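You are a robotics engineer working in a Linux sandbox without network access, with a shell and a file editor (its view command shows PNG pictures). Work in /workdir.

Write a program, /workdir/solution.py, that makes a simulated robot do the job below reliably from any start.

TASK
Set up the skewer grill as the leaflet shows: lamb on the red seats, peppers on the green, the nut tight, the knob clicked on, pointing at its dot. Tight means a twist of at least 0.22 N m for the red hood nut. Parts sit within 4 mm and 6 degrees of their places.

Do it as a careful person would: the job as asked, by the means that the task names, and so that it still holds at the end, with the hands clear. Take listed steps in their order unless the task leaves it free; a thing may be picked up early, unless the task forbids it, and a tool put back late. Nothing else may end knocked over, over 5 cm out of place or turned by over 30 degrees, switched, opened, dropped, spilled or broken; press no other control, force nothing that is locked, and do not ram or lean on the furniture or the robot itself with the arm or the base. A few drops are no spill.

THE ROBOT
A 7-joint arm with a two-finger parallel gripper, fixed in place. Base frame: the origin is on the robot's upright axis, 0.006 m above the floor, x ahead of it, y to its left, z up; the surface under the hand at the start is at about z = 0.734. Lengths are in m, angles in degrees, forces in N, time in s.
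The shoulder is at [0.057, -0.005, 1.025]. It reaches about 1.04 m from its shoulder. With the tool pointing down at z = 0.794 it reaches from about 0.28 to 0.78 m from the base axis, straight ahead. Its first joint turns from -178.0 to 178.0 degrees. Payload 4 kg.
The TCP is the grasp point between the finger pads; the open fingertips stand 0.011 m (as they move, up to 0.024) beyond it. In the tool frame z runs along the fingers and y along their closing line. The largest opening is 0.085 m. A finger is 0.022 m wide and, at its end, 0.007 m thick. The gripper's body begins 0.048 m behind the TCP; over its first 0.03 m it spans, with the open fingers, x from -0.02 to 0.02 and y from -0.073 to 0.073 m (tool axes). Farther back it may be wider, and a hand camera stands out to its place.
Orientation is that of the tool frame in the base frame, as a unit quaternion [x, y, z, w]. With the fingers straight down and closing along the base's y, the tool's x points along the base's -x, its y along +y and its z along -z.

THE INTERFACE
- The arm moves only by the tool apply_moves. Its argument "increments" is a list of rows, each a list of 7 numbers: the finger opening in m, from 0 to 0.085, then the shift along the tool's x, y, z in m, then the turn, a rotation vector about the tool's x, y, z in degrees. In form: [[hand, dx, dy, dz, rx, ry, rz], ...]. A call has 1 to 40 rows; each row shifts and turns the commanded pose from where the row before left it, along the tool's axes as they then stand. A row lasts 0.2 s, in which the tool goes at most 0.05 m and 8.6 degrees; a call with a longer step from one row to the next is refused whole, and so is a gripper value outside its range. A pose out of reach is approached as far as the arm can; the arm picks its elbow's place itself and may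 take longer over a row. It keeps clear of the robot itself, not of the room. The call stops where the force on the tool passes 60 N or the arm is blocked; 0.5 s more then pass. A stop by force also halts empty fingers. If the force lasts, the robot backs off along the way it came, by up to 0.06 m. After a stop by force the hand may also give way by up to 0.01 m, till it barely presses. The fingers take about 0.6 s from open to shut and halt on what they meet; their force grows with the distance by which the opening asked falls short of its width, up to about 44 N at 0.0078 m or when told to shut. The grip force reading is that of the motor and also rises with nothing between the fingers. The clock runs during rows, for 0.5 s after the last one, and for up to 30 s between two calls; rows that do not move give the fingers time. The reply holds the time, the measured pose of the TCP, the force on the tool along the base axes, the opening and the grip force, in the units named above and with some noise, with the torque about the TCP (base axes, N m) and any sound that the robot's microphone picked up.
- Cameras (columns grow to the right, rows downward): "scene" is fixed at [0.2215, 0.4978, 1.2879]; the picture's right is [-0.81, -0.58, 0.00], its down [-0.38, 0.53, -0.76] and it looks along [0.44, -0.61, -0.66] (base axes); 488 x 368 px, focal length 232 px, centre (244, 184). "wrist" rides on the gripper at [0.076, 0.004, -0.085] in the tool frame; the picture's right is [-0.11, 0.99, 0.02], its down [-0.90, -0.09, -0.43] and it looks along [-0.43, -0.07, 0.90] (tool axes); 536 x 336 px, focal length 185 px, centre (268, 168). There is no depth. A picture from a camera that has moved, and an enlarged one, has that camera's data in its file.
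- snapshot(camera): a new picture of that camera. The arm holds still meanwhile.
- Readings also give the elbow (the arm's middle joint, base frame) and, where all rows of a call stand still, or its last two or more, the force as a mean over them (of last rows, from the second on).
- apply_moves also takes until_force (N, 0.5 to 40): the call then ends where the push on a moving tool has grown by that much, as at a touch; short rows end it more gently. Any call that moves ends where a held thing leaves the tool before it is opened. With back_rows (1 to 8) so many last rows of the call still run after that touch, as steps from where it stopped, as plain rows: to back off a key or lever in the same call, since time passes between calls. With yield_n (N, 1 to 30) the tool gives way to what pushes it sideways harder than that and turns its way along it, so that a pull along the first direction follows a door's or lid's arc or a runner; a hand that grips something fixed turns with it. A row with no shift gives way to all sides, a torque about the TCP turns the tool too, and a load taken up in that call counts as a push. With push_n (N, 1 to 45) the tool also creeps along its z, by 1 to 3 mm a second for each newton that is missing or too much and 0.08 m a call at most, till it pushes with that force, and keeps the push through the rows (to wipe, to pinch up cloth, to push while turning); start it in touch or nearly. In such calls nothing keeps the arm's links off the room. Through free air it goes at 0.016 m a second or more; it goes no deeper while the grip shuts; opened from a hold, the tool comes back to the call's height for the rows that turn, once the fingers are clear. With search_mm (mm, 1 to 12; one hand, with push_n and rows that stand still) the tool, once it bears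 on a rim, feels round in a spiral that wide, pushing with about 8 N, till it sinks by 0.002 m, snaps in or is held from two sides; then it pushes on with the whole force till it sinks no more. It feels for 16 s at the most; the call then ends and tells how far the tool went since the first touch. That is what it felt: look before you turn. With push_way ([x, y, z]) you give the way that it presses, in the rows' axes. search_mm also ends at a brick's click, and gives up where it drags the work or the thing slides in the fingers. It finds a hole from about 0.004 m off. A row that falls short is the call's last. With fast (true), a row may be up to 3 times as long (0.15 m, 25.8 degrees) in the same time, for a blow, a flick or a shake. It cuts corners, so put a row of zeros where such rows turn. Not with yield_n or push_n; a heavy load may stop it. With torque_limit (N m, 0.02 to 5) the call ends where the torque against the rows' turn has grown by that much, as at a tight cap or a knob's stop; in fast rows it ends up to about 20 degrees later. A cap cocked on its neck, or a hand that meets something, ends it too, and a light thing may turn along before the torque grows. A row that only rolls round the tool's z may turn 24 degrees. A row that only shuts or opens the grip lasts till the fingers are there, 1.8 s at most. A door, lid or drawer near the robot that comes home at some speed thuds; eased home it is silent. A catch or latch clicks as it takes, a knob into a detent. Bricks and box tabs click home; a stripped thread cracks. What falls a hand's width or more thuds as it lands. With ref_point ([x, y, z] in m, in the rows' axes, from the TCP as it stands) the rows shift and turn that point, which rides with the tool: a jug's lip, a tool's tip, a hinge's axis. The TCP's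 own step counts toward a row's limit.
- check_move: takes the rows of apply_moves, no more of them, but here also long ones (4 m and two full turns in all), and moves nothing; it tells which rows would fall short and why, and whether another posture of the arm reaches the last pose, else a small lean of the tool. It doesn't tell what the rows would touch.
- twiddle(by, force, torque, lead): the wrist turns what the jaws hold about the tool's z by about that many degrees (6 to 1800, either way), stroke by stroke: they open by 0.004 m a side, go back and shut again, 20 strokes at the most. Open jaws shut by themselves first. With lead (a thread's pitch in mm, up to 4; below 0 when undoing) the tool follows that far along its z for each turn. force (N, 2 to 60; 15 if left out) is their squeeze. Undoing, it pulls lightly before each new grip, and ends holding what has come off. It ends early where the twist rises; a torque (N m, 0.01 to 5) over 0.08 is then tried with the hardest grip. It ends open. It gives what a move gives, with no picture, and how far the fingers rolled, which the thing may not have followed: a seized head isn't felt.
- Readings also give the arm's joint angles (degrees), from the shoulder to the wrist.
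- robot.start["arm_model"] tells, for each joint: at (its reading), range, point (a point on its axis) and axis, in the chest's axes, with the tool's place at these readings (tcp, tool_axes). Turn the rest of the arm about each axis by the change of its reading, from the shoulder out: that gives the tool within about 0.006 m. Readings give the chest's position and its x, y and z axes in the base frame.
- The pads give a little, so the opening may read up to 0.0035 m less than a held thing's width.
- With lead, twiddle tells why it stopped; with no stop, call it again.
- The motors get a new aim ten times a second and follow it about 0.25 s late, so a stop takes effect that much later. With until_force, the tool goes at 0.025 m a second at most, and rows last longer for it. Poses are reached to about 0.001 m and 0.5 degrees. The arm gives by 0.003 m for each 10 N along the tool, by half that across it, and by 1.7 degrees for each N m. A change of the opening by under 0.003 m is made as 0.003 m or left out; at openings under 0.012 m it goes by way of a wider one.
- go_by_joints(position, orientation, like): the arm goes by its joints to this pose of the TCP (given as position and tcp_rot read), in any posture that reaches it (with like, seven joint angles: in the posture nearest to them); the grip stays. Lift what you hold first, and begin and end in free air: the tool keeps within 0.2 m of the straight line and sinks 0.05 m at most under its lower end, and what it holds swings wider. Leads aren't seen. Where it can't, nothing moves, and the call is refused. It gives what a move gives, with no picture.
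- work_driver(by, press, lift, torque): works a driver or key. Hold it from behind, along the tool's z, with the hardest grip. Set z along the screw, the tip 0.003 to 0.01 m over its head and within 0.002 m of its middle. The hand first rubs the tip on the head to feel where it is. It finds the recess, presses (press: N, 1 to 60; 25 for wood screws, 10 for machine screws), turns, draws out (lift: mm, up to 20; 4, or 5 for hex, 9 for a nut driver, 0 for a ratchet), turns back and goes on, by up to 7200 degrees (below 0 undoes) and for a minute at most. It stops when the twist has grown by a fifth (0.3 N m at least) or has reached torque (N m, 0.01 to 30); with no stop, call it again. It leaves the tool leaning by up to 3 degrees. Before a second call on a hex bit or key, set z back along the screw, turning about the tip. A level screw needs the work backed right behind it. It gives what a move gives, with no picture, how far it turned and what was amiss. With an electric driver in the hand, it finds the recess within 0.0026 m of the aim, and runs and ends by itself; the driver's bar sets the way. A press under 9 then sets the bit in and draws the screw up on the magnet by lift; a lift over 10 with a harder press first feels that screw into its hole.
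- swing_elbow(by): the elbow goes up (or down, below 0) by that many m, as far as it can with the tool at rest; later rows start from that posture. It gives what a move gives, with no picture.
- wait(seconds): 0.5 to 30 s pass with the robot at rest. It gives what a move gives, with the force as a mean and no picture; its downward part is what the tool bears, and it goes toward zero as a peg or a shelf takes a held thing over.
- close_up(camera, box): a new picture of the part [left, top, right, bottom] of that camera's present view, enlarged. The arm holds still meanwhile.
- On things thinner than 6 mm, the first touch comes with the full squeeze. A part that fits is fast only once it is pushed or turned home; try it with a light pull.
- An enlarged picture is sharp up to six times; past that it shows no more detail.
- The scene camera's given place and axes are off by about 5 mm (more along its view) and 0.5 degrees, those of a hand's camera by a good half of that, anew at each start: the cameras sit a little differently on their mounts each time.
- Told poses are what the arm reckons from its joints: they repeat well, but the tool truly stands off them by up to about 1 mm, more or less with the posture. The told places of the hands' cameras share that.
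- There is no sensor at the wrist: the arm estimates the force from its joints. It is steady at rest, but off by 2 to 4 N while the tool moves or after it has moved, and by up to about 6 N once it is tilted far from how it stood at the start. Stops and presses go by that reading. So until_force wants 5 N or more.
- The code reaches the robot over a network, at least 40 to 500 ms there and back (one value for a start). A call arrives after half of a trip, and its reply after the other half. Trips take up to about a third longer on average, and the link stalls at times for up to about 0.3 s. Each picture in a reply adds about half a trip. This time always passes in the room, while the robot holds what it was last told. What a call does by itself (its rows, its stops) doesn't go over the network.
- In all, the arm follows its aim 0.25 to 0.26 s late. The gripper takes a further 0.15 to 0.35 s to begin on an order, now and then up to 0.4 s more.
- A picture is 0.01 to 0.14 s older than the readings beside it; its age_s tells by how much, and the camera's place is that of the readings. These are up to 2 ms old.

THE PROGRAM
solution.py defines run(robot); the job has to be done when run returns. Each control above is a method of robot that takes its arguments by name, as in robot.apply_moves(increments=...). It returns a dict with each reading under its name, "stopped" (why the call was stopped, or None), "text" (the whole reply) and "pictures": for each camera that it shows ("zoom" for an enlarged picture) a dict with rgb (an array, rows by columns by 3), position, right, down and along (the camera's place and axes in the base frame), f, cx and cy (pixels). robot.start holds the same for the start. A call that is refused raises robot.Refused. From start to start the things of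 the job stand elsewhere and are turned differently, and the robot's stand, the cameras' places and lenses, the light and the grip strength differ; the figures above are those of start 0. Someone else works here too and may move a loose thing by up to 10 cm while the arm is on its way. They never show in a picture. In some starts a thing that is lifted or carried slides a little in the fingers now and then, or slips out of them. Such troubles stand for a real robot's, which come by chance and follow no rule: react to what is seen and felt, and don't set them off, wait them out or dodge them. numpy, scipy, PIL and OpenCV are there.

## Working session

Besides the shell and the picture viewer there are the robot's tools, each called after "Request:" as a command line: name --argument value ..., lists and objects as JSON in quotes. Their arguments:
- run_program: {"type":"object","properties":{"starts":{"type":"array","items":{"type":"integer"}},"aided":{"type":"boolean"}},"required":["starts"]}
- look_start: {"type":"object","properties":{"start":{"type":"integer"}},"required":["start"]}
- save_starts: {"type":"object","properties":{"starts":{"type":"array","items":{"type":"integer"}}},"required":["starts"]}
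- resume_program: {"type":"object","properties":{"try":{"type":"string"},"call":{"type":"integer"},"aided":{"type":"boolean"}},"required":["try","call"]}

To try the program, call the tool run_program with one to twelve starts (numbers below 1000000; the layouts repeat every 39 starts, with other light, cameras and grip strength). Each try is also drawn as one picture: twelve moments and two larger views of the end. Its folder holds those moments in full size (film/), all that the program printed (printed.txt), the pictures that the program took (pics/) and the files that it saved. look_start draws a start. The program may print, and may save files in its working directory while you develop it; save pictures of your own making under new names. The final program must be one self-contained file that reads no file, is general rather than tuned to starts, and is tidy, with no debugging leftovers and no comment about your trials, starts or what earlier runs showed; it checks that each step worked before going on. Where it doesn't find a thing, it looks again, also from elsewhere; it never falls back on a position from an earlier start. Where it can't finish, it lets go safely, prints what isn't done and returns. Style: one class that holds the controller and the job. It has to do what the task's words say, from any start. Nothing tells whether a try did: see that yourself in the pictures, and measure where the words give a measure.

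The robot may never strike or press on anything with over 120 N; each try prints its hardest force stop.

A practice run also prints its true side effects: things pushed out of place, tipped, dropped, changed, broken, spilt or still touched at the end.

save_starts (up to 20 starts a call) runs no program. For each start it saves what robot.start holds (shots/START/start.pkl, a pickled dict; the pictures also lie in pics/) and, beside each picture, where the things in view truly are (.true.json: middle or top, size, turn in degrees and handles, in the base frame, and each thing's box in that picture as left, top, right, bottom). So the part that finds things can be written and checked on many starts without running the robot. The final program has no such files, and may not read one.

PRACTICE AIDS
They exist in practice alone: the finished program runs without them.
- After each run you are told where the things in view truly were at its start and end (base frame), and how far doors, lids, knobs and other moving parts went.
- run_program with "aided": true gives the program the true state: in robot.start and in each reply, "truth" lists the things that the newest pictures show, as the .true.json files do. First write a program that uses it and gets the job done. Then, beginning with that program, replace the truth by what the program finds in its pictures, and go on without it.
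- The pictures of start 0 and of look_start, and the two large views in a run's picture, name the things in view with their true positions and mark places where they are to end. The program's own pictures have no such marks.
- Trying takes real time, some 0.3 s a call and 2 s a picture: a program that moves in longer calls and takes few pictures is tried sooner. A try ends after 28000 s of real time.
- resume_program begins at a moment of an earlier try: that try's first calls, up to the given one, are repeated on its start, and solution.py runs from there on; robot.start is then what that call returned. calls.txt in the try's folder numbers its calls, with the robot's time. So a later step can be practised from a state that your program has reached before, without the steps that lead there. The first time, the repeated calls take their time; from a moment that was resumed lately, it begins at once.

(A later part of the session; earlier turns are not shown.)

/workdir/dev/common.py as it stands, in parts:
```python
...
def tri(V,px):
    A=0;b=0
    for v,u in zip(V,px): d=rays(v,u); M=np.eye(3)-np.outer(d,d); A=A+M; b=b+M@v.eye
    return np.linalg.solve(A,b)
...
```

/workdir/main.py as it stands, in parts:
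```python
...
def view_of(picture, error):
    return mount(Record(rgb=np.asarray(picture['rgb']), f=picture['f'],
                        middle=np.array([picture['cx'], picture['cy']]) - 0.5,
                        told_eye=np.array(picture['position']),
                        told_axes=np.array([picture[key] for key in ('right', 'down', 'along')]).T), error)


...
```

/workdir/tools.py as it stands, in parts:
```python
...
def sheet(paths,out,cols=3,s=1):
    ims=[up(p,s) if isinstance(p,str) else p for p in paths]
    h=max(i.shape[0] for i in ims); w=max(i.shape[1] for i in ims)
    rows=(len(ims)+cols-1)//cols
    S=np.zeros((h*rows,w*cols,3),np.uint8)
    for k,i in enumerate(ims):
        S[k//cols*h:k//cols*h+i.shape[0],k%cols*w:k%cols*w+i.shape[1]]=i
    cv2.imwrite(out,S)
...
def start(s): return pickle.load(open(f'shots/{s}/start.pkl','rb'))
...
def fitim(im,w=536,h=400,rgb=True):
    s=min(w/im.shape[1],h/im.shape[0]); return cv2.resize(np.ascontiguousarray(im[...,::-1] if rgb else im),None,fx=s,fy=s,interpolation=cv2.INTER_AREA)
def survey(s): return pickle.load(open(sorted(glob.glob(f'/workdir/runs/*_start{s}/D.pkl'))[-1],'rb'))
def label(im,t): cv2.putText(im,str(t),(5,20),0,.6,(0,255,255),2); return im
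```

Request:
run_program --starts '[3,6,8,11,20,21,24,25,28,35,37,38]' --aided true

```text
start 3: the program ran to its end; ended at 91 s after 55 calls; force stops 0; side effects: none; picture: runs/008_start3/film.png
truly, at the start (base frame, m): skewer grill middle [0.48, 0.154, 0.866], turned -88.0 degrees; drip cup middle [0.381, 0.481, 0.773], turned 160.0 degrees; drip cup middle [0.366, 0.411, 0.773], turned -96.0 degrees; drip cup middle [0.381, 0.315, 0.773], turned 19.0 degrees; drip cup middle [0.495, 0.5, 0.773], turned -23.0 degrees; drip cup middle [0.453, 0.397, 0.773], turned 111.0 degrees; drip cup middle [0.461, 0.301, 0.773], turned 19.0 degrees; lamb skewer middle [0.693, 0.01, 0.767], turned 168.0 degrees; pepper skewer middle [0.719, -0.028, 0.764], turned -5.0 degrees; lamb skewer middle [0.624, -0.023, 0.836], turned -95.0 degrees; pepper skewer middle [0.742, -0.182, 0.765], turned -156.0 degrees; lamb skewer middle [0.652, -0.068, 0.836], turned -44.0 degrees; pepper skewer middle [0.683, -0.204, 0.836], turned -79.0 degrees; heater guard middle [0.649, 0.535, 0.815], turned -150.0 degrees; grill hood middle [0.47, -0.194, 0.774], turned -88.0 degrees; red hood nut middle [0.608, 0.291, 0.768], turned -21.0 degrees
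truly, at the end (base frame, m): skewer grill middle [0.48, 0.154, 0.866], turned -88.0 degrees; drip cup middle [0.381, 0.481, 0.773], turned 160.0 degrees; drip cup middle [0.366, 0.411, 0.773], turned -96.0 degrees; drip cup middle [0.381, 0.315, 0.773], turned 19.0 degrees; drip cup middle [0.495, 0.5, 0.773], turned -23.0 degrees; drip cup middle [0.453, 0.397, 0.773], turned 111.0 degrees; drip cup middle [0.461, 0.301, 0.773], turned 19.0 degrees; lamb skewer middle [0.693, 0.01, 0.767], turned 168.0 degrees; pepper skewer middle [0.719, -0.028, 0.764], turned -5.0 degrees; lamb skewer middle [0.624, -0.023, 0.836], turned -95.0 degrees; pepper skewer middle [0.742, -0.182, 0.765], turned -156.0 degrees; lamb skewer middle [0.652, -0.068, 0.836], turned -44.0 degrees; pepper skewer middle [0.683, -0.204, 0.836], turned -79.0 degrees; heater guard middle [0.649, 0.535, 0.815], turned -150.0 degrees; grill hood middle [0.47, -0.194, 0.774], turned -88.0 degrees; red hood nut middle [0.608, 0.291, 0.768], turned -21.0 degrees

start 6: the program ran to its end; ended at 113 s after 57 calls; force stops 0; side effects: none; picture: runs/008_start6/film.png
truly, at the start (base frame, m): skewer grill middle [0.416, 0.297, 0.859], turned -87.0 degrees; drip cup middle [0.314, 0.667, 0.767], turned -59.0 degrees; drip cup middle [0.352, 0.581, 0.767], turned -168.0 degrees; drip cup middle [0.299, 0.516, 0.767], turned -150.0 degrees; drip cup middle [0.398, 0.649, 0.767], turned -179.0 degrees; drip cup middle [0.412, 0.545, 0.767], turned 172.0 degrees; drip cup middle [0.379, 0.488, 0.767], turned 85.0 degrees; lamb skewer middle [0.583, 0.153, 0.829], turned -83.0 degrees; pepper skewer middle [0.599, 0.015, 0.829], turned -83.0 degrees; lamb skewer middle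 [0.588, 0.107, 0.829], turned -83.0 degrees; pepper skewer middle [0.656, 0.001, 0.759], turned -22.0 degrees; lamb skewer middle [0.593, 0.061, 0.829], turned -83.0 degrees; pepper skewer middle [0.68, -0.108, 0.758], turned 163.0 degrees; heater guard middle [0.613, 0.753, 0.768], turned 165.0 degrees; grill hood middle [0.424, -0.034, 0.767], turned 138.0 degrees; red hood nut middle [0.487, 0.497, 0.763], turned -140.0 degrees
truly, at the end (base frame, m): skewer grill middle [0.416, 0.297, 0.859], turned -87.0 degrees; drip cup middle [0.314, 0.667, 0.767], turned -59.0 degrees; drip cup middle [0.352, 0.581, 0.767], turned -168.0 degrees; drip cup middle [0.299, 0.516, 0.767], turned -150.0 degrees; drip cup middle [0.398, 0.649, 0.767], turned -179.0 degrees; drip cup middle [0.412, 0.545, 0.767], turned 172.0 degrees; drip cup middle [0.379, 0.488, 0.767], turned 85.0 degrees; lamb skewer middle [0.583, 0.153, 0.829], turned -83.0 degrees; pepper skewer middle [0.599, 0.015, 0.829], turned -83.0 degrees; lamb skewer middle [0.588, 0.107, 0.829], turned -83.0 degrees; pepper skewer middle [0.656, 0.001, 0.759], turned -22.0 degrees; lamb skewer middle [0.593, 0.061, 0.829], turned -83.0 degrees; pepper skewer middle [0.68, -0.108, 0.758], turned 163.0 degrees; heater guard middle [0.613, 0.753, 0.768], turned 165.0 degrees; grill hood middle [0.424, -0.034, 0.767], turned 138.0 degrees; red hood nut middle [0.487, 0.497, 0.763], turned -140.0 degrees

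start 8: the program ran to its end; ended at 108 s after 53 calls; force stops 0; side effects: none; picture: runs/008_start8/film.png
truly, at the start (base frame, m): skewer grill middle [0.467, 0.058, 0.865], turned -86.0 degrees; drip cup middle [0.468, 0.433, 0.775], turned 164.0 degrees; drip cup middle [0.427, 0.316, 0.775], turned 27.0 degrees; drip cup middle [0.427, 0.252, 0.775], turned 121.0 degrees; drip cup middle [0.584, 0.412, 0.775], turned -108.0 degrees; drip cup middle [0.503, 0.317, 0.775], turned 33.0 degrees; drip cup middle [0.553, 0.21, 0.775], turned -45.0 degrees; lamb skewer middle [0.657, -0.12, 0.764], turned -60.0 degrees; pepper skewer middle [0.51, -0.264, 0.835], turned -108.0 degrees; lamb skewer middle [0.443, -0.177, 0.774], turned 20.0 degrees; pepper skewer middle [0.495, -0.31, 0.835], turned -141.0 degrees; lamb skewer middle [0.569, -0.254, 0.764], turned -29.0 degrees; pepper skewer middle [0.487, -0.356, 0.835], turned -121.0 degrees; heater guard middle [0.722, 0.333, 0.815], turned -72.0 degrees; grill hood middle [0.328, -0.301, 0.774], turned 28.0 degrees; red hood nut middle [0.609, 0.3, 0.77], turned -120.0 degrees
truly, at the end (base frame, m): skewer grill middle [0.528, 0.054, 0.865], turned -84.0 degrees; drip cup middle [0.468, 0.433, 0.775], turned 164.0 degrees; drip cup middle [0.427, 0.316, 0.775], turned 27.0 degrees; drip cup middle [0.427, 0.252, 0.775], turned 121.0 degrees; drip cup middle [0.584, 0.412, 0.775], turned -108.0 degrees; drip cup middle [0.503, 0.317, 0.775], turned 33.0 degrees; drip cup middle [0.553, 0.21, 0.775], turned -45.0 degrees; lamb skewer middle [0.657, -0.12, 0.764], turned -60.0 degrees; pepper skewer middle [0.51, -0.264, 0.835], turned -108.0 degrees; lamb skewer middle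 [0.443, -0.177, 0.774], turned 20.0 degrees; pepper skewer middle [0.495, -0.31, 0.835], turned -141.0 degrees; lamb skewer middle [0.569, -0.254, 0.764], turned -29.0 degrees; pepper skewer middle [0.487, -0.356, 0.835], turned -121.0 degrees; heater guard middle [0.722, 0.333, 0.815], turned -72.0 degrees; grill hood middle [0.328, -0.301, 0.774], turned 28.0 degrees; red hood nut middle [0.609, 0.3, 0.77], turned -120.0 degrees

start 11: the program ran to its end; ended at 113 s after 52 calls; force stops 0; side effects: none; picture: runs/008_start11/film.png
truly, at the start (base frame, m): skewer grill middle [0.577, 0.102, 0.857], turned -67.0 degrees; drip cup middle [0.402, 0.478, 0.769], turned 110.0 degrees; drip cup middle [0.449, 0.4, 0.774], turned -100.0 degrees; drip cup middle [0.468, 0.286, 0.774], turned 93.0 degrees; drip cup middle [0.468, 0.468, 0.774], turned -95.0 degrees; drip cup middle [0.549, 0.392, 0.774], turned -169.0 degrees; drip cup middle [0.547, 0.307, 0.774], turned -21.0 degrees; lamb skewer middle [0.693, -0.198, 0.829], turned -76.0 degrees; pepper skewer middle [0.789, -0.177, 0.765], turned 163.0 degrees; lamb skewer middle [0.767, -0.064, 0.764], turned 60.0 degrees; pepper skewer middle [0.682, -0.035, 0.83], turned -79.0 degrees; lamb skewer middle [0.698, -0.119, 0.83], turned -59.0 degrees; pepper skewer middle [0.723, -0.246, 0.83], turned -81.0 degrees; heater guard middle [0.652, 0.596, 0.774], turned -171.0 degrees; grill hood middle [0.535, -0.278, 0.773], turned 103.0 degrees; red hood nut middle [0.649, 0.355, 0.77], turned 84.0 degrees
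truly, at the end (base frame, m): skewer grill middle [0.577, 0.102, 0.857], turned -67.0 degrees; drip cup middle [0.402, 0.478, 0.769], turned 110.0 degrees; drip cup middle [0.449, 0.4, 0.774], turned -100.0 degrees; drip cup middle [0.468, 0.286, 0.774], turned 93.0 degrees; drip cup middle [0.468, 0.468, 0.774], turned -95.0 degrees; drip cup middle [0.549, 0.392, 0.774], turned -169.0 degrees; drip cup middle [0.547, 0.307, 0.774], turned -21.0 degrees; lamb skewer middle [0.693, -0.198, 0.829], turned -76.0 degrees; pepper skewer middle [0.789, -0.177, 0.765], turned 163.0 degrees; lamb skewer middle [0.767, -0.064, 0.764], turned 60.0 degrees; pepper skewer middle [0.682, -0.035, 0.83], turned -79.0 degrees; lamb skewer middle [0.698, -0.119, 0.83], turned -59.0 degrees; pepper skewer middle [0.723, -0.246, 0.83], turned -81.0 degrees; heater guard middle [0.652, 0.596, 0.774], turned -171.0 degrees; grill hood middle [0.535, -0.278, 0.773], turned 103.0 degrees; red hood nut middle [0.649, 0.355, 0.77], turned 84.0 degrees

start 20: the program ran to its end; ended at 113 s after 52 calls; force stops 0; side effects: none; picture: runs/008_start20/film.png
truly, at the start (base frame, m): skewer grill middle [0.44, 0.148, 0.855], turned 124.0 degrees; drip cup middle [0.325, 0.494, 0.771], turned 78.0 degrees; drip cup middle [0.403, 0.423, 0.771], turned 149.0 degrees; drip cup middle [0.419, 0.33, 0.771], turned -172.0 degrees; drip cup middle [0.397, 0.51, 0.771], turned 62.0 degrees; drip cup middle [0.481, 0.432, 0.771], turned -167.0 degrees; drip cup middle [0.484, 0.327, 0.771], turned -126.0 degrees; lamb skewer middle [0.625, -0.011, 0.771], turned 11.0 degrees; pepper skewer middle [0.756, -0.127, 0.763], turned 47.0 degrees; lamb skewer middle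 [0.742, -0.012, 0.762], turned 15.0 degrees; pepper skewer middle [0.665, -0.126, 0.795], turned -54.0 degrees; lamb skewer middle [0.677, -0.075, 0.827], turned -79.0 degrees; pepper skewer middle [0.642, -0.258, 0.767], turned 46.0 degrees; heater guard middle [0.524, 0.522, 0.818], turned 143.0 degrees; grill hood middle [0.43, -0.158, 0.77], turned -89.0 degrees; red hood nut middle [0.617, 0.364, 0.767], turned 103.0 degrees
truly, at the end (base frame, m): skewer grill middle [0.44, 0.148, 0.855], turned 124.0 degrees; drip cup middle [0.325, 0.494, 0.771], turned 78.0 degrees; drip cup middle [0.403, 0.423, 0.771], turned 149.0 degrees; drip cup middle [0.419, 0.33, 0.771], turned -172.0 degrees; drip cup middle [0.397, 0.51, 0.771], turned 62.0 degrees; drip cup middle [0.481, 0.432, 0.771], turned -167.0 degrees; drip cup middle [0.484, 0.327, 0.771], turned -126.0 degrees; lamb skewer middle [0.625, -0.011, 0.771], turned 11.0 degrees; pepper skewer middle [0.756, -0.127, 0.763], turned 47.0 degrees; lamb skewer middle [0.742, -0.012, 0.762], turned 15.0 degrees; pepper skewer middle [0.665, -0.126, 0.795], turned -54.0 degrees; lamb skewer middle [0.677, -0.075, 0.827], turned -79.0 degrees; pepper skewer middle [0.642, -0.258, 0.767], turned 46.0 degrees; heater guard middle [0.524, 0.522, 0.818], turned 143.0 degrees; grill hood middle [0.43, -0.158, 0.77], turned -89.0 degrees; red hood nut middle [0.617, 0.364, 0.767], turned 103.0 degrees

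start 21: the program ran to its end; ended at 103 s after 52 calls; force stops 0; side effects: none; picture: runs/008_start21/film.png
truly, at the start (base frame, m): skewer grill middle [0.471, 0.186, 0.842], turned -57.0 degrees; drip cup middle [0.402, 0.55, 0.759], turned 160.0 degrees; drip cup middle [0.368, 0.485, 0.759], turned -31.0 degrees; drip cup middle [0.353, 0.407, 0.759], turned 55.0 degrees; drip cup middle [0.483, 0.549, 0.759], turned -40.0 degrees; drip cup middle [0.466, 0.493, 0.759], turned 157.0 degrees; drip cup middle [0.441, 0.377, 0.759], turned 118.0 degrees; lamb skewer middle [0.608, 0.145, 0.75], turned -29.0 degrees; pepper skewer middle [0.776, -0.047, 0.751], turned 18.0 degrees; lamb skewer middle [0.749, 0.072, 0.749], turned 48.0 degrees; pepper skewer middle [0.694, -0.078, 0.815], turned -69.0 degrees; lamb skewer middle [0.604, -0.001, 0.758], turned 13.0 degrees; pepper skewer middle [0.794, -0.147, 0.751], turned -176.0 degrees; heater guard middle [0.659, 0.522, 0.796], turned -39.0 degrees; grill hood middle [0.503, -0.134, 0.758], turned 67.0 degrees; red hood nut middle [0.518, 0.429, 0.755], turned -179.0 degrees
truly, at the end (base frame, m): skewer grill middle [0.471, 0.186, 0.842], turned -57.0 degrees; drip cup middle [0.402, 0.55, 0.759], turned 160.0 degrees; drip cup middle [0.368, 0.485, 0.759], turned -31.0 degrees; drip cup middle [0.353, 0.407, 0.759], turned 55.0 degrees; drip cup middle [0.483, 0.549, 0.759], turned -40.0 degrees; drip cup middle [0.466, 0.493, 0.759], turned 157.0 degrees; drip cup middle [0.441, 0.377, 0.759], turned 118.0 degrees; lamb skewer middle [0.608, 0.145, 0.75], turned -29.0 degrees; pepper skewer middle [0.776, -0.047, 0.751], turned 18.0 degrees; lamb skewer middle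 [0.749, 0.072, 0.749], turned 48.0 degrees; pepper skewer middle [0.694, -0.078, 0.815], turned -69.0 degrees; lamb skewer middle [0.604, -0.001, 0.758], turned 13.0 degrees; pepper skewer middle [0.794, -0.147, 0.751], turned -176.0 degrees; heater guard middle [0.659, 0.522, 0.796], turned -39.0 degrees; grill hood middle [0.503, -0.134, 0.758], turned 67.0 degrees; red hood nut middle [0.518, 0.429, 0.755], turned -179.0 degrees

start 24: the program ran to its end; ended at 133 s after 56 calls; force stops 0; side effects: none; picture: runs/008_start24/film.png
truly, at the start (base frame, m): skewer grill middle [0.529, 0.044, 0.848], turned -81.0 degrees; drip cup middle [0.436, 0.371, 0.757], turned -57.0 degrees; drip cup middle [0.438, 0.292, 0.757], turned -152.0 degrees; drip cup middle [0.479, 0.22, 0.757], turned 9.0 degrees; drip cup middle [0.573, 0.374, 0.757], turned -147.0 degrees; drip cup middle [0.541, 0.319, 0.757], turned 29.0 degrees; drip cup middle [0.565, 0.232, 0.757], turned 173.0 degrees; lamb skewer middle [0.709, -0.069, 0.748], turned 50.0 degrees; pepper skewer middle [0.73, -0.189, 0.75], turned -148.0 degrees; lamb skewer middle [0.649, -0.141, 0.818], turned -78.0 degrees; pepper skewer middle [0.637, -0.303, 0.758], turned -178.0 degrees; lamb skewer middle [0.658, -0.187, 0.818], turned -78.0 degrees; pepper skewer middle [0.769, -0.257, 0.753], turned -4.0 degrees; heater guard middle [0.771, 0.365, 0.798], turned 57.0 degrees; grill hood middle [0.436, -0.198, 0.756], turned 150.0 degrees; red hood nut middle [0.612, 0.267, 0.752], turned 52.0 degrees
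truly, at the end (base frame, m): skewer grill middle [0.529, 0.044, 0.848], turned -81.0 degrees; drip cup middle [0.436, 0.371, 0.757], turned -57.0 degrees; drip cup middle [0.438, 0.292, 0.757], turned -152.0 degrees; drip cup middle [0.479, 0.22, 0.757], turned 9.0 degrees; drip cup middle [0.573, 0.374, 0.757], turned -147.0 degrees; drip cup middle [0.541, 0.319, 0.757], turned 29.0 degrees; drip cup middle [0.565, 0.232, 0.757], turned 173.0 degrees; lamb skewer middle [0.709, -0.069, 0.748], turned 50.0 degrees; pepper skewer middle [0.73, -0.189, 0.75], turned -148.0 degrees; lamb skewer middle [0.649, -0.141, 0.818], turned -78.0 degrees; pepper skewer middle [0.637, -0.303, 0.758], turned -178.0 degrees; lamb skewer middle [0.658, -0.187, 0.818], turned -78.0 degrees; pepper skewer middle [0.769, -0.257, 0.753], turned -4.0 degrees; heater guard middle [0.771, 0.365, 0.798], turned 57.0 degrees; grill hood middle [0.436, -0.198, 0.756], turned 150.0 degrees; red hood nut middle [0.612, 0.267, 0.752], turned 52.0 degrees

start 25: the program ran to its end; ended at 58 s after 35 calls; force stops 0; side effects: none; picture: runs/008_start25/film.png
truly, at the start (base frame, m): skewer grill middle [0.453, 0.271, 0.854], turned -82.0 degrees; drip cup middle [0.194, 0.388, 0.767], turned 120.0 degrees; drip cup middle [0.273, 0.416, 0.772], turned -97.0 degrees; drip cup middle [0.256, 0.363, 0.772], turned -99.0 degrees; drip cup middle [0.245, 0.547, 0.772], turned -138.0 degrees; drip cup middle [0.335, 0.469, 0.772], turned 85.0 degrees; drip cup middle [0.336, 0.409, 0.772], turned 30.0 degrees; lamb skewer middle [0.661, 0.211, 0.827], turned -65.0 degrees; pepper skewer middle [0.714, 0.097, 0.827], turned -80.0 degrees; lamb skewer middle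 [0.679, 0.173, 0.827], turned -65.0 degrees; pepper skewer middle [0.789, 0.089, 0.763], turned -20.0 degrees; lamb skewer middle [0.696, 0.135, 0.827], turned -65.0 degrees; pepper skewer middle [0.719, -0.037, 0.769], turned 111.0 degrees; heater guard middle [0.403, 0.663, 0.808], turned -74.0 degrees; grill hood middle [0.519, 0.013, 0.771], turned 162.0 degrees; red hood nut middle [0.427, 0.573, 0.764], turned 124.0 degrees
truly, at the end (base frame, m): skewer grill middle [0.453, 0.271, 0.854], turned -82.0 degrees; drip cup middle [0.194, 0.388, 0.767], turned 120.0 degrees; drip cup middle [0.273, 0.416, 0.772], turned -97.0 degrees; drip cup middle [0.256, 0.363, 0.772], turned -99.0 degrees; drip cup middle [0.245, 0.547, 0.772], turned -138.0 degrees; drip cup middle [0.335, 0.469, 0.772], turned 85.0 degrees; drip cup middle [0.336, 0.409, 0.772], turned 30.0 degrees; lamb skewer middle [0.661, 0.211, 0.827], turned -65.0 degrees; pepper skewer middle [0.714, 0.097, 0.827], turned -80.0 degrees; lamb skewer middle [0.679, 0.173, 0.827], turned -65.0 degrees; pepper skewer middle [0.789, 0.089, 0.763], turned -20.0 degrees; lamb skewer middle [0.696, 0.135, 0.827], turned -65.0 degrees; pepper skewer middle [0.719, -0.037, 0.769], turned 111.0 degrees; heater guard middle [0.403, 0.663, 0.808], turned -74.0 degrees; grill hood middle [0.519, 0.013, 0.771], turned 162.0 degrees; red hood nut middle [0.427, 0.573, 0.764], turned 124.0 degrees

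start 28: the program ran to its end; ended at 108 s after 52 calls; force stops 0; side effects: none; picture: runs/008_start28/film.png
truly, at the start (base frame, m): skewer grill middle [0.58, 0.073, 0.844], turned -86.0 degrees; drip cup middle [0.486, 0.416, 0.761], turned -71.0 degrees; drip cup middle [0.512, 0.313, 0.761], turned 154.0 degrees; drip cup middle [0.478, 0.257, 0.761], turned 48.0 degrees; drip cup middle [0.698, 0.23, 0.761], turned 19.0 degrees; drip cup middle [0.59, 0.322, 0.761], turned -49.0 degrees; drip cup middle [0.545, 0.226, 0.761], turned -85.0 degrees; lamb skewer middle [0.761, -0.107, 0.75], turned 25.0 degrees; pepper skewer middle [0.613, -0.255, 0.761], turned -25.0 degrees; lamb skewer middle [0.714, -0.153, 0.771], turned 155.0 degrees; pepper skewer middle [0.745, -0.275, 0.752], turned -34.0 degrees; lamb skewer middle [0.765, -0.18, 0.758], turned -13.0 degrees; pepper skewer middle [0.831, -0.31, 0.75], turned 168.0 degrees; heater guard middle [0.784, 0.349, 0.797], turned 23.0 degrees; grill hood middle [0.411, -0.201, 0.759], turned 177.0 degrees; red hood nut middle [0.671, 0.282, 0.756], turned -110.0 degrees
truly, at the end (base frame, m): skewer grill middle [0.58, 0.073, 0.844], turned -86.0 degrees; drip cup middle [0.486, 0.416, 0.761], turned -71.0 degrees; drip cup middle [0.512, 0.313, 0.761], turned 154.0 degrees; drip cup middle [0.478, 0.257, 0.761], turned 48.0 degrees; drip cup middle [0.698, 0.23, 0.761], turned 19.0 degrees; drip cup middle [0.59, 0.322, 0.761], turned -49.0 degrees; drip cup middle [0.545, 0.226, 0.761], turned -85.0 degrees; lamb skewer middle [0.761, -0.107, 0.75], turned 25.0 degrees; pepper skewer middle [0.613, -0.255, 0.761], turned -25.0 degrees; lamb skewer middle [0.714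, -0.153, 0.771], turned 155.0 degrees; pepper skewer middle [0.745, -0.275, 0.752], turned -34.0 degrees; lamb skewer middle [0.765, -0.18, 0.758], turned -13.0 degrees; pepper skewer middle [0.831, -0.31, 0.75], turned 168.0 degrees; heater guard middle [0.784, 0.349, 0.797], turned 23.0 degrees; grill hood middle [0.411, -0.201, 0.759], turned 177.0 degrees; red hood nut middle [0.671, 0.282, 0.756], turned -110.0 degrees

start 35: the program ran to its end; ended at 103 s after 57 calls; force stops 0; side effects: none; picture: runs/008_start35/film.png
truly, at the start (base frame, m): skewer grill middle [0.582, 0.161, 0.868], turned -101.0 degrees; drip cup middle [0.354, 0.489, 0.771], turned 125.0 degrees; drip cup middle [0.41, 0.415, 0.775], turned 127.0 degrees; drip cup middle [0.434, 0.325, 0.775], turned 121.0 degrees; drip cup middle [0.452, 0.512, 0.775], turned 130.0 degrees; drip cup middle [0.495, 0.445, 0.775], turned -103.0 degrees; drip cup middle [0.504, 0.348, 0.775], turned -176.0 degrees; lamb skewer middle [0.684, -0.007, 0.838], turned -104.0 degrees; pepper skewer middle [0.691, -0.154, 0.838], turned -87.0 degrees; lamb skewer middle [0.737, -0.041, 0.765], turned -173.0 degrees; pepper skewer middle [0.64, -0.227, 0.777], turned 179.0 degrees; lamb skewer middle [0.685, -0.056, 0.806], turned -51.0 degrees; pepper skewer middle [0.755, -0.243, 0.767], turned 174.0 degrees; heater guard middle [0.611, 0.618, 0.776], turned -174.0 degrees; grill hood middle [0.472, -0.136, 0.775], turned 30.0 degrees; red hood nut middle [0.563, 0.364, 0.77], turned 41.0 degrees
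truly, at the end (base frame, m): skewer grill middle [0.582, 0.161, 0.868], turned -101.0 degrees; drip cup middle [0.354, 0.489, 0.771], turned 125.0 degrees; drip cup middle [0.41, 0.415, 0.775], turned 127.0 degrees; drip cup middle [0.434, 0.325, 0.775], turned 121.0 degrees; drip cup middle [0.452, 0.512, 0.775], turned 130.0 degrees; drip cup middle [0.495, 0.445, 0.775], turned -103.0 degrees; drip cup middle [0.504, 0.348, 0.775], turned -176.0 degrees; lamb skewer middle [0.684, -0.007, 0.838], turned -104.0 degrees; pepper skewer middle [0.691, -0.154, 0.838], turned -87.0 degrees; lamb skewer middle [0.737, -0.041, 0.765], turned -173.0 degrees; pepper skewer middle [0.64, -0.227, 0.777], turned 179.0 degrees; lamb skewer middle [0.685, -0.056, 0.806], turned -51.0 degrees; pepper skewer middle [0.755, -0.243, 0.767], turned 174.0 degrees; heater guard middle [0.611, 0.618, 0.776], turned -174.0 degrees; grill hood middle [0.472, -0.136, 0.775], turned 30.0 degrees; red hood nut middle [0.563, 0.364, 0.77], turned 41.0 degrees

start 37: the program ran to its end; ended at 100 s after 54 calls; force stops 0; side effects: none; picture: runs/008_start37/film.png
truly, at the start (base frame, m): skewer grill middle [0.609, -0.006, 0.861], turned -111.0 degrees; drip cup middle [0.489, 0.378, 0.757], turned -48.0 degrees; drip cup middle [0.479, 0.297, 0.767], turned -125.0 degrees; drip cup middle [0.501, 0.135, 0.767], turned 33.0 degrees; drip cup middle [0.517, 0.328, 0.767], turned 114.0 degrees; drip cup middle [0.569, 0.239, 0.767], turned 57.0 degrees; drip cup middle [0.632, 0.146, 0.767], turned -24.0 degrees; lamb skewer middle [0.741, -0.122, 0.756], turned -11.0 degrees; pepper skewer middle [0.712, -0.311, 0.758], turned 26.0 degrees; lamb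 skewer middle [0.646, -0.216, 0.83], turned -97.0 degrees; pepper skewer middle [0.698, -0.373, 0.759], turned 177.0 degrees; lamb skewer middle [0.751, -0.203, 0.757], turned -17.0 degrees; pepper skewer middle [0.549, -0.422, 0.769], turned 46.0 degrees; heater guard middle [0.639, 0.327, 0.82], turned 148.0 degrees; grill hood middle [0.458, -0.253, 0.767], turned 9.0 degrees; red hood nut middle [0.758, 0.222, 0.752], turned -117.0 degrees
truly, at the end (base frame, m): skewer grill middle [0.609, -0.006, 0.861], turned -111.0 degrees; drip cup middle [0.489, 0.378, 0.757], turned -48.0 degrees; drip cup middle [0.479, 0.297, 0.767], turned -125.0 degrees; drip cup middle [0.501, 0.135, 0.767], turned 33.0 degrees; drip cup middle [0.517, 0.328, 0.767], turned 114.0 degrees; drip cup middle [0.569, 0.239, 0.767], turned 57.0 degrees; drip cup middle [0.632, 0.146, 0.767], turned -24.0 degrees; lamb skewer middle [0.741, -0.122, 0.756], turned -11.0 degrees; pepper skewer middle [0.712, -0.311, 0.758], turned 26.0 degrees; lamb skewer middle [0.646, -0.216, 0.83], turned -97.0 degrees; pepper skewer middle [0.698, -0.373, 0.759], turned 177.0 degrees; lamb skewer middle [0.751, -0.203, 0.757], turned -17.0 degrees; pepper skewer middle [0.549, -0.422, 0.769], turned 46.0 degrees; heater guard middle [0.639, 0.327, 0.82], turned 148.0 degrees; grill hood middle [0.458, -0.253, 0.767], turned 9.0 degrees; red hood nut middle [0.758, 0.222, 0.752], turned -117.0 degrees

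start 38: the program ran to its end; ended at 104 s after 52 calls; force stops 0; side effects: none; picture: runs/008_start38/film.png
truly, at the start (base frame, m): skewer grill middle [0.47, 0.253, 0.858], turned -88.0 degrees; drip cup middle [0.296, 0.549, 0.771], turned -18.0 degrees; drip cup middle [0.364, 0.486, 0.771], turned 24.0 degrees; drip cup middle [0.358, 0.393, 0.771], turned 28.0 degrees; drip cup middle [0.405, 0.594, 0.771], turned 156.0 degrees; drip cup middle [0.437, 0.505, 0.771], turned 12.0 degrees; drip cup middle [0.45, 0.44, 0.771], turned 117.0 degrees; lamb skewer middle [0.68, 0.128, 0.761], turned -168.0 degrees; pepper skewer middle [0.644, 0.001, 0.829], turned -65.0 degrees; lamb skewer middle [0.607, 0.083, 0.829], turned -47.0 degrees; pepper skewer middle [0.743, -0.052, 0.762], turned -172.0 degrees; lamb skewer middle [0.548, 0.015, 0.77], turned -145.0 degrees; pepper skewer middle [0.719, -0.091, 0.77], turned 12.0 degrees; heater guard middle [0.485, 0.597, 0.819], turned -125.0 degrees; grill hood middle [0.498, -0.138, 0.77], turned -75.0 degrees; red hood nut middle [0.623, 0.533, 0.756], turned -63.0 degrees
truly, at the end (base frame, m): skewer grill middle [0.47, 0.253, 0.858], turned -88.0 degrees; drip cup middle [0.296, 0.549, 0.771], turned -18.0 degrees; drip cup middle [0.364, 0.486, 0.771], turned 24.0 degrees; drip cup middle [0.358, 0.393, 0.771], turned 28.0 degrees; drip cup middle [0.405, 0.594, 0.771], turned 156.0 degrees; drip cup middle [0.437, 0.505, 0.771], turned 12.0 degrees; drip cup middle [0.45, 0.44, 0.771], turned 117.0 degrees; lamb skewer middle [0.68, 0.128, 0.761], turned -168.0 degrees; pepper skewer middle [0.644, 0.001, 0.829], turned -65.0 degrees; lamb skewer middle [0.607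, 0.083, 0.829], turned -47.0 degrees; pepper skewer middle [0.743, -0.052, 0.762], turned -172.0 degrees; lamb skewer middle [0.548, 0.015, 0.77], turned -145.0 degrees; pepper skewer middle [0.719, -0.091, 0.77], turned 12.0 degrees; heater guard middle [0.485, 0.597, 0.819], turned -125.0 degrees; grill hood middle [0.498, -0.138, 0.77], turned -75.0 degrees; red hood nut middle [0.623, 0.533, 0.756], turned -63.0 degrees
```

```bash
cd /workdir; grep -H -A12 "refused\|Traceback" runs/008*/log.txt | grep "refused\|Error" | cut -c1-250; python3 -c "
from tools import *
S=[3, 6, 8, 11, 20, 21, 24, 25, 28, 35, 37, 38]; ims=[]
for s in S:
    D=survey(s)
    if 'R0' in D: v=D['R0'].rgb; ims.append(label(fitim(v[130:530],400,400),s))
sheet(ims,'v/a.png',4)"
```

```text
runs/008_start25/log.txt:35 53.0 refused it found no way there; nothing moved
runs/008_start25/log.txt:36 56.5 refused it found no way there; nothing moved
runs/008_start25/log.txt:37 58.4 refused it found no way there; nothing moved
runs/008_start25/log.txt:    raise Refused(got["refused"])
runs/008_start25/log.txt:    raise Refused(got["refused"])
runs/008_start25/log.txt:    raise Refused(got["refused"])
```

View /workdir/v/a.png

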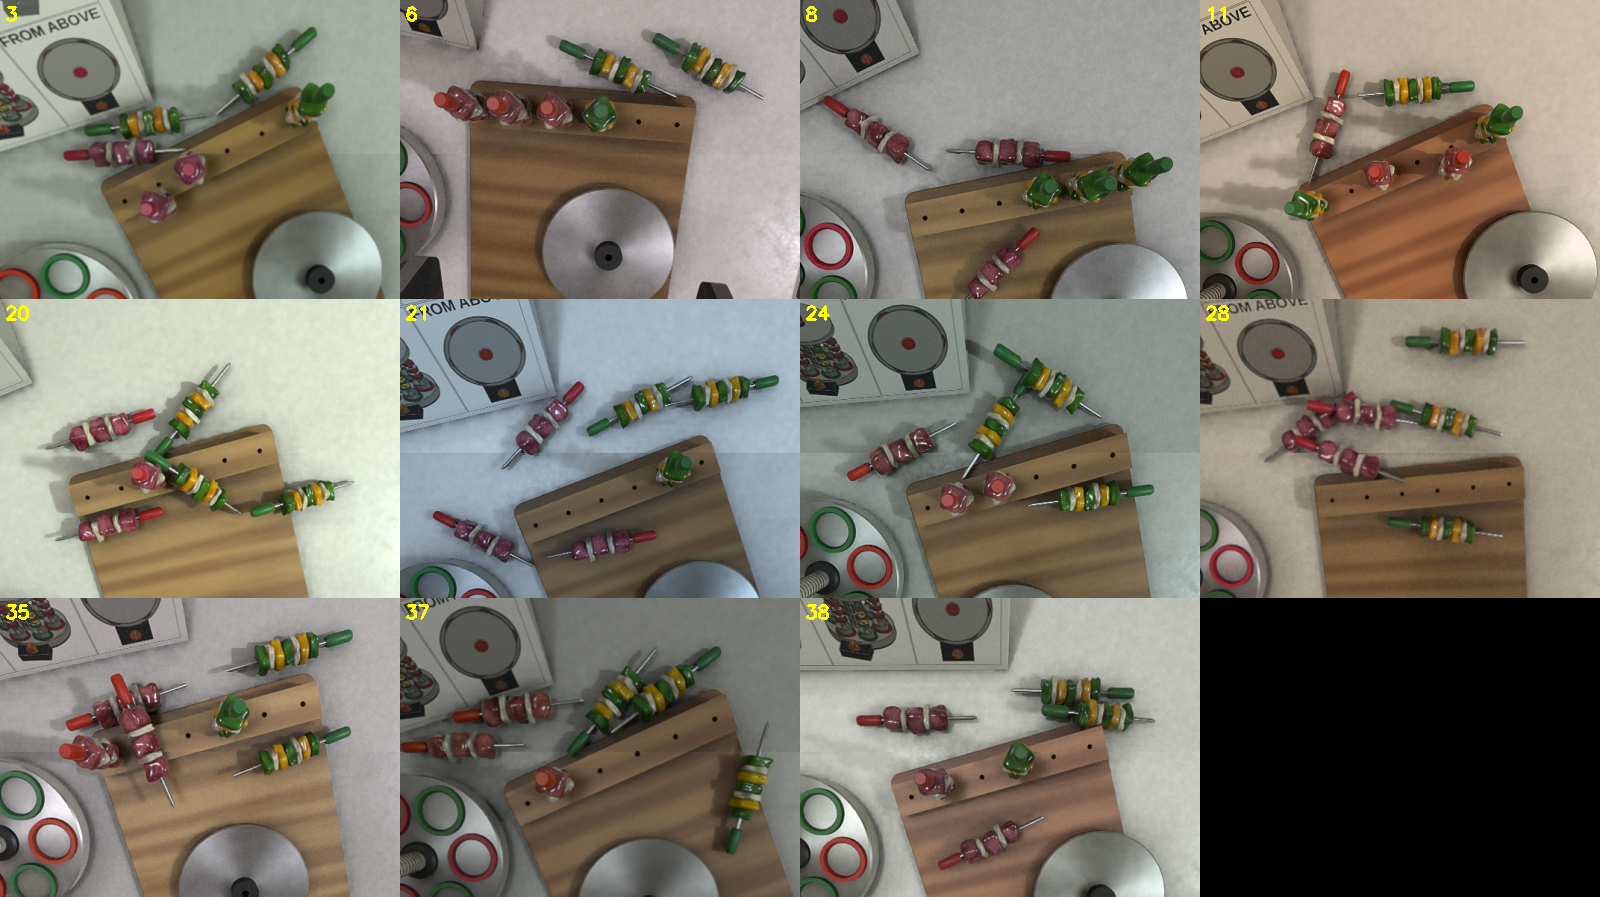

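```bash
cd /workdir; grep -v "^ \|^$\|(672" runs/008_start25/log.txt | sed -n 5,10p | cut -c1-200; python3 -c "
from tools import *
D=survey(8); ims=[label(fitim(D[k].rgb,200,250),k) for k in ('cal0','cal1','cal2','cal3','L2','R1')]
sheet(ims,'v/b.png',6)
ims=[label(fitim(survey(s)['over'].rgb,400,250),s) for s in (6,20,25,28,35,37)]
sheet(ims,'v/c.png',3); cv2.imwrite('v/a.png',np.vstack([cv2.imread('v/b.png')[:,:1194],cv2.imread('v/c.png')[:,:1194]]))"; python3 - <<'E'
import sys; sys.path.insert(0,'/workdir/dev')
from common import *
# robot's pole, from two scene pictures
V=[view_of(start(s)['pictures']['scene'],np.zeros(6)) for s in (1,7,11)]
print(tri(V,[(115,237),(328,240),(80,283)]))
E
```

```text
28 42.8 cal3 [0.425 0.215 1.108] [ 0.487  0.096 -0.196] [ 0.041 -0.159  0.115] [ 21.3   2.8  -6.4  95.1  -4.   64.8 161.1]
34 53.0 L0 [0.269 0.418 1.133] [-0.045 -0.396  0.401] [-0.015  0.132  0.183] [62.7 11.6 -0.6 78.8 -0.1 76.8  3.5]
35 53.0 refused it found no way there; nothing moved
36 56.5 refused it found no way there; nothing moved
37 58.4 refused it found no way there; nothing moved
Traceback (most recent call last):
[-0.051  0.144  0.727]
```

View /workdir/v/a.png

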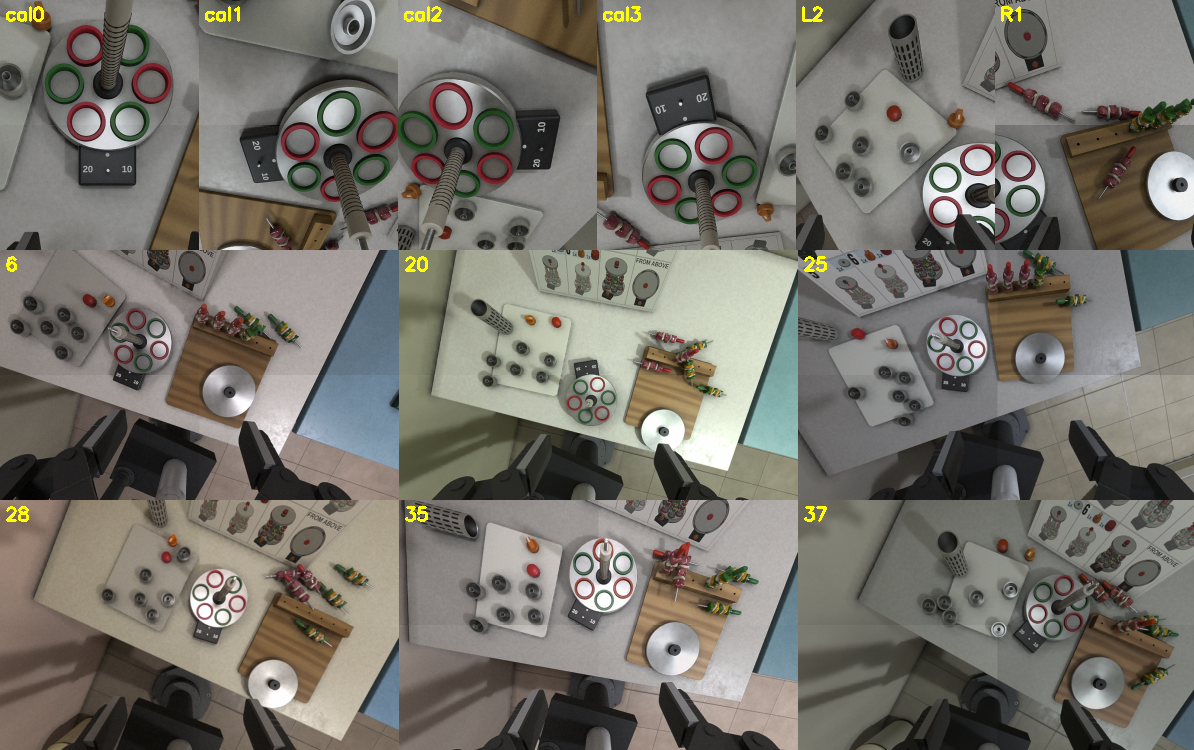

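```bash
cd /workdir && ls && cat mk.sh && wc -l src/*.py dev/*.py tools.py
```

```text
__pycache__
base.py
dev
main.py
mk.sh
pics
runs
shots
solution.py
src
start0
tools.py
v
#!/bin/bash
cd /workdir; cat src/[0-9]*.py > main.py; cat main.py "$@" > solution.py; python3 -m py_compile solution.py
   21 src/00_head.py
  222 src/10_geometry.py
   89 src/20_pictures.py
   73 src/30_shapes.py
  108 src/40_fit.py
  150 src/50_arm.py
   50 dev/common.py
   20 dev/m2.py
   14 dev/m3.py
   21 dev/m_grill.py
   31 dev/survey.py
   12 dev/t_ik.py
   26 tools.py
  837 total
```

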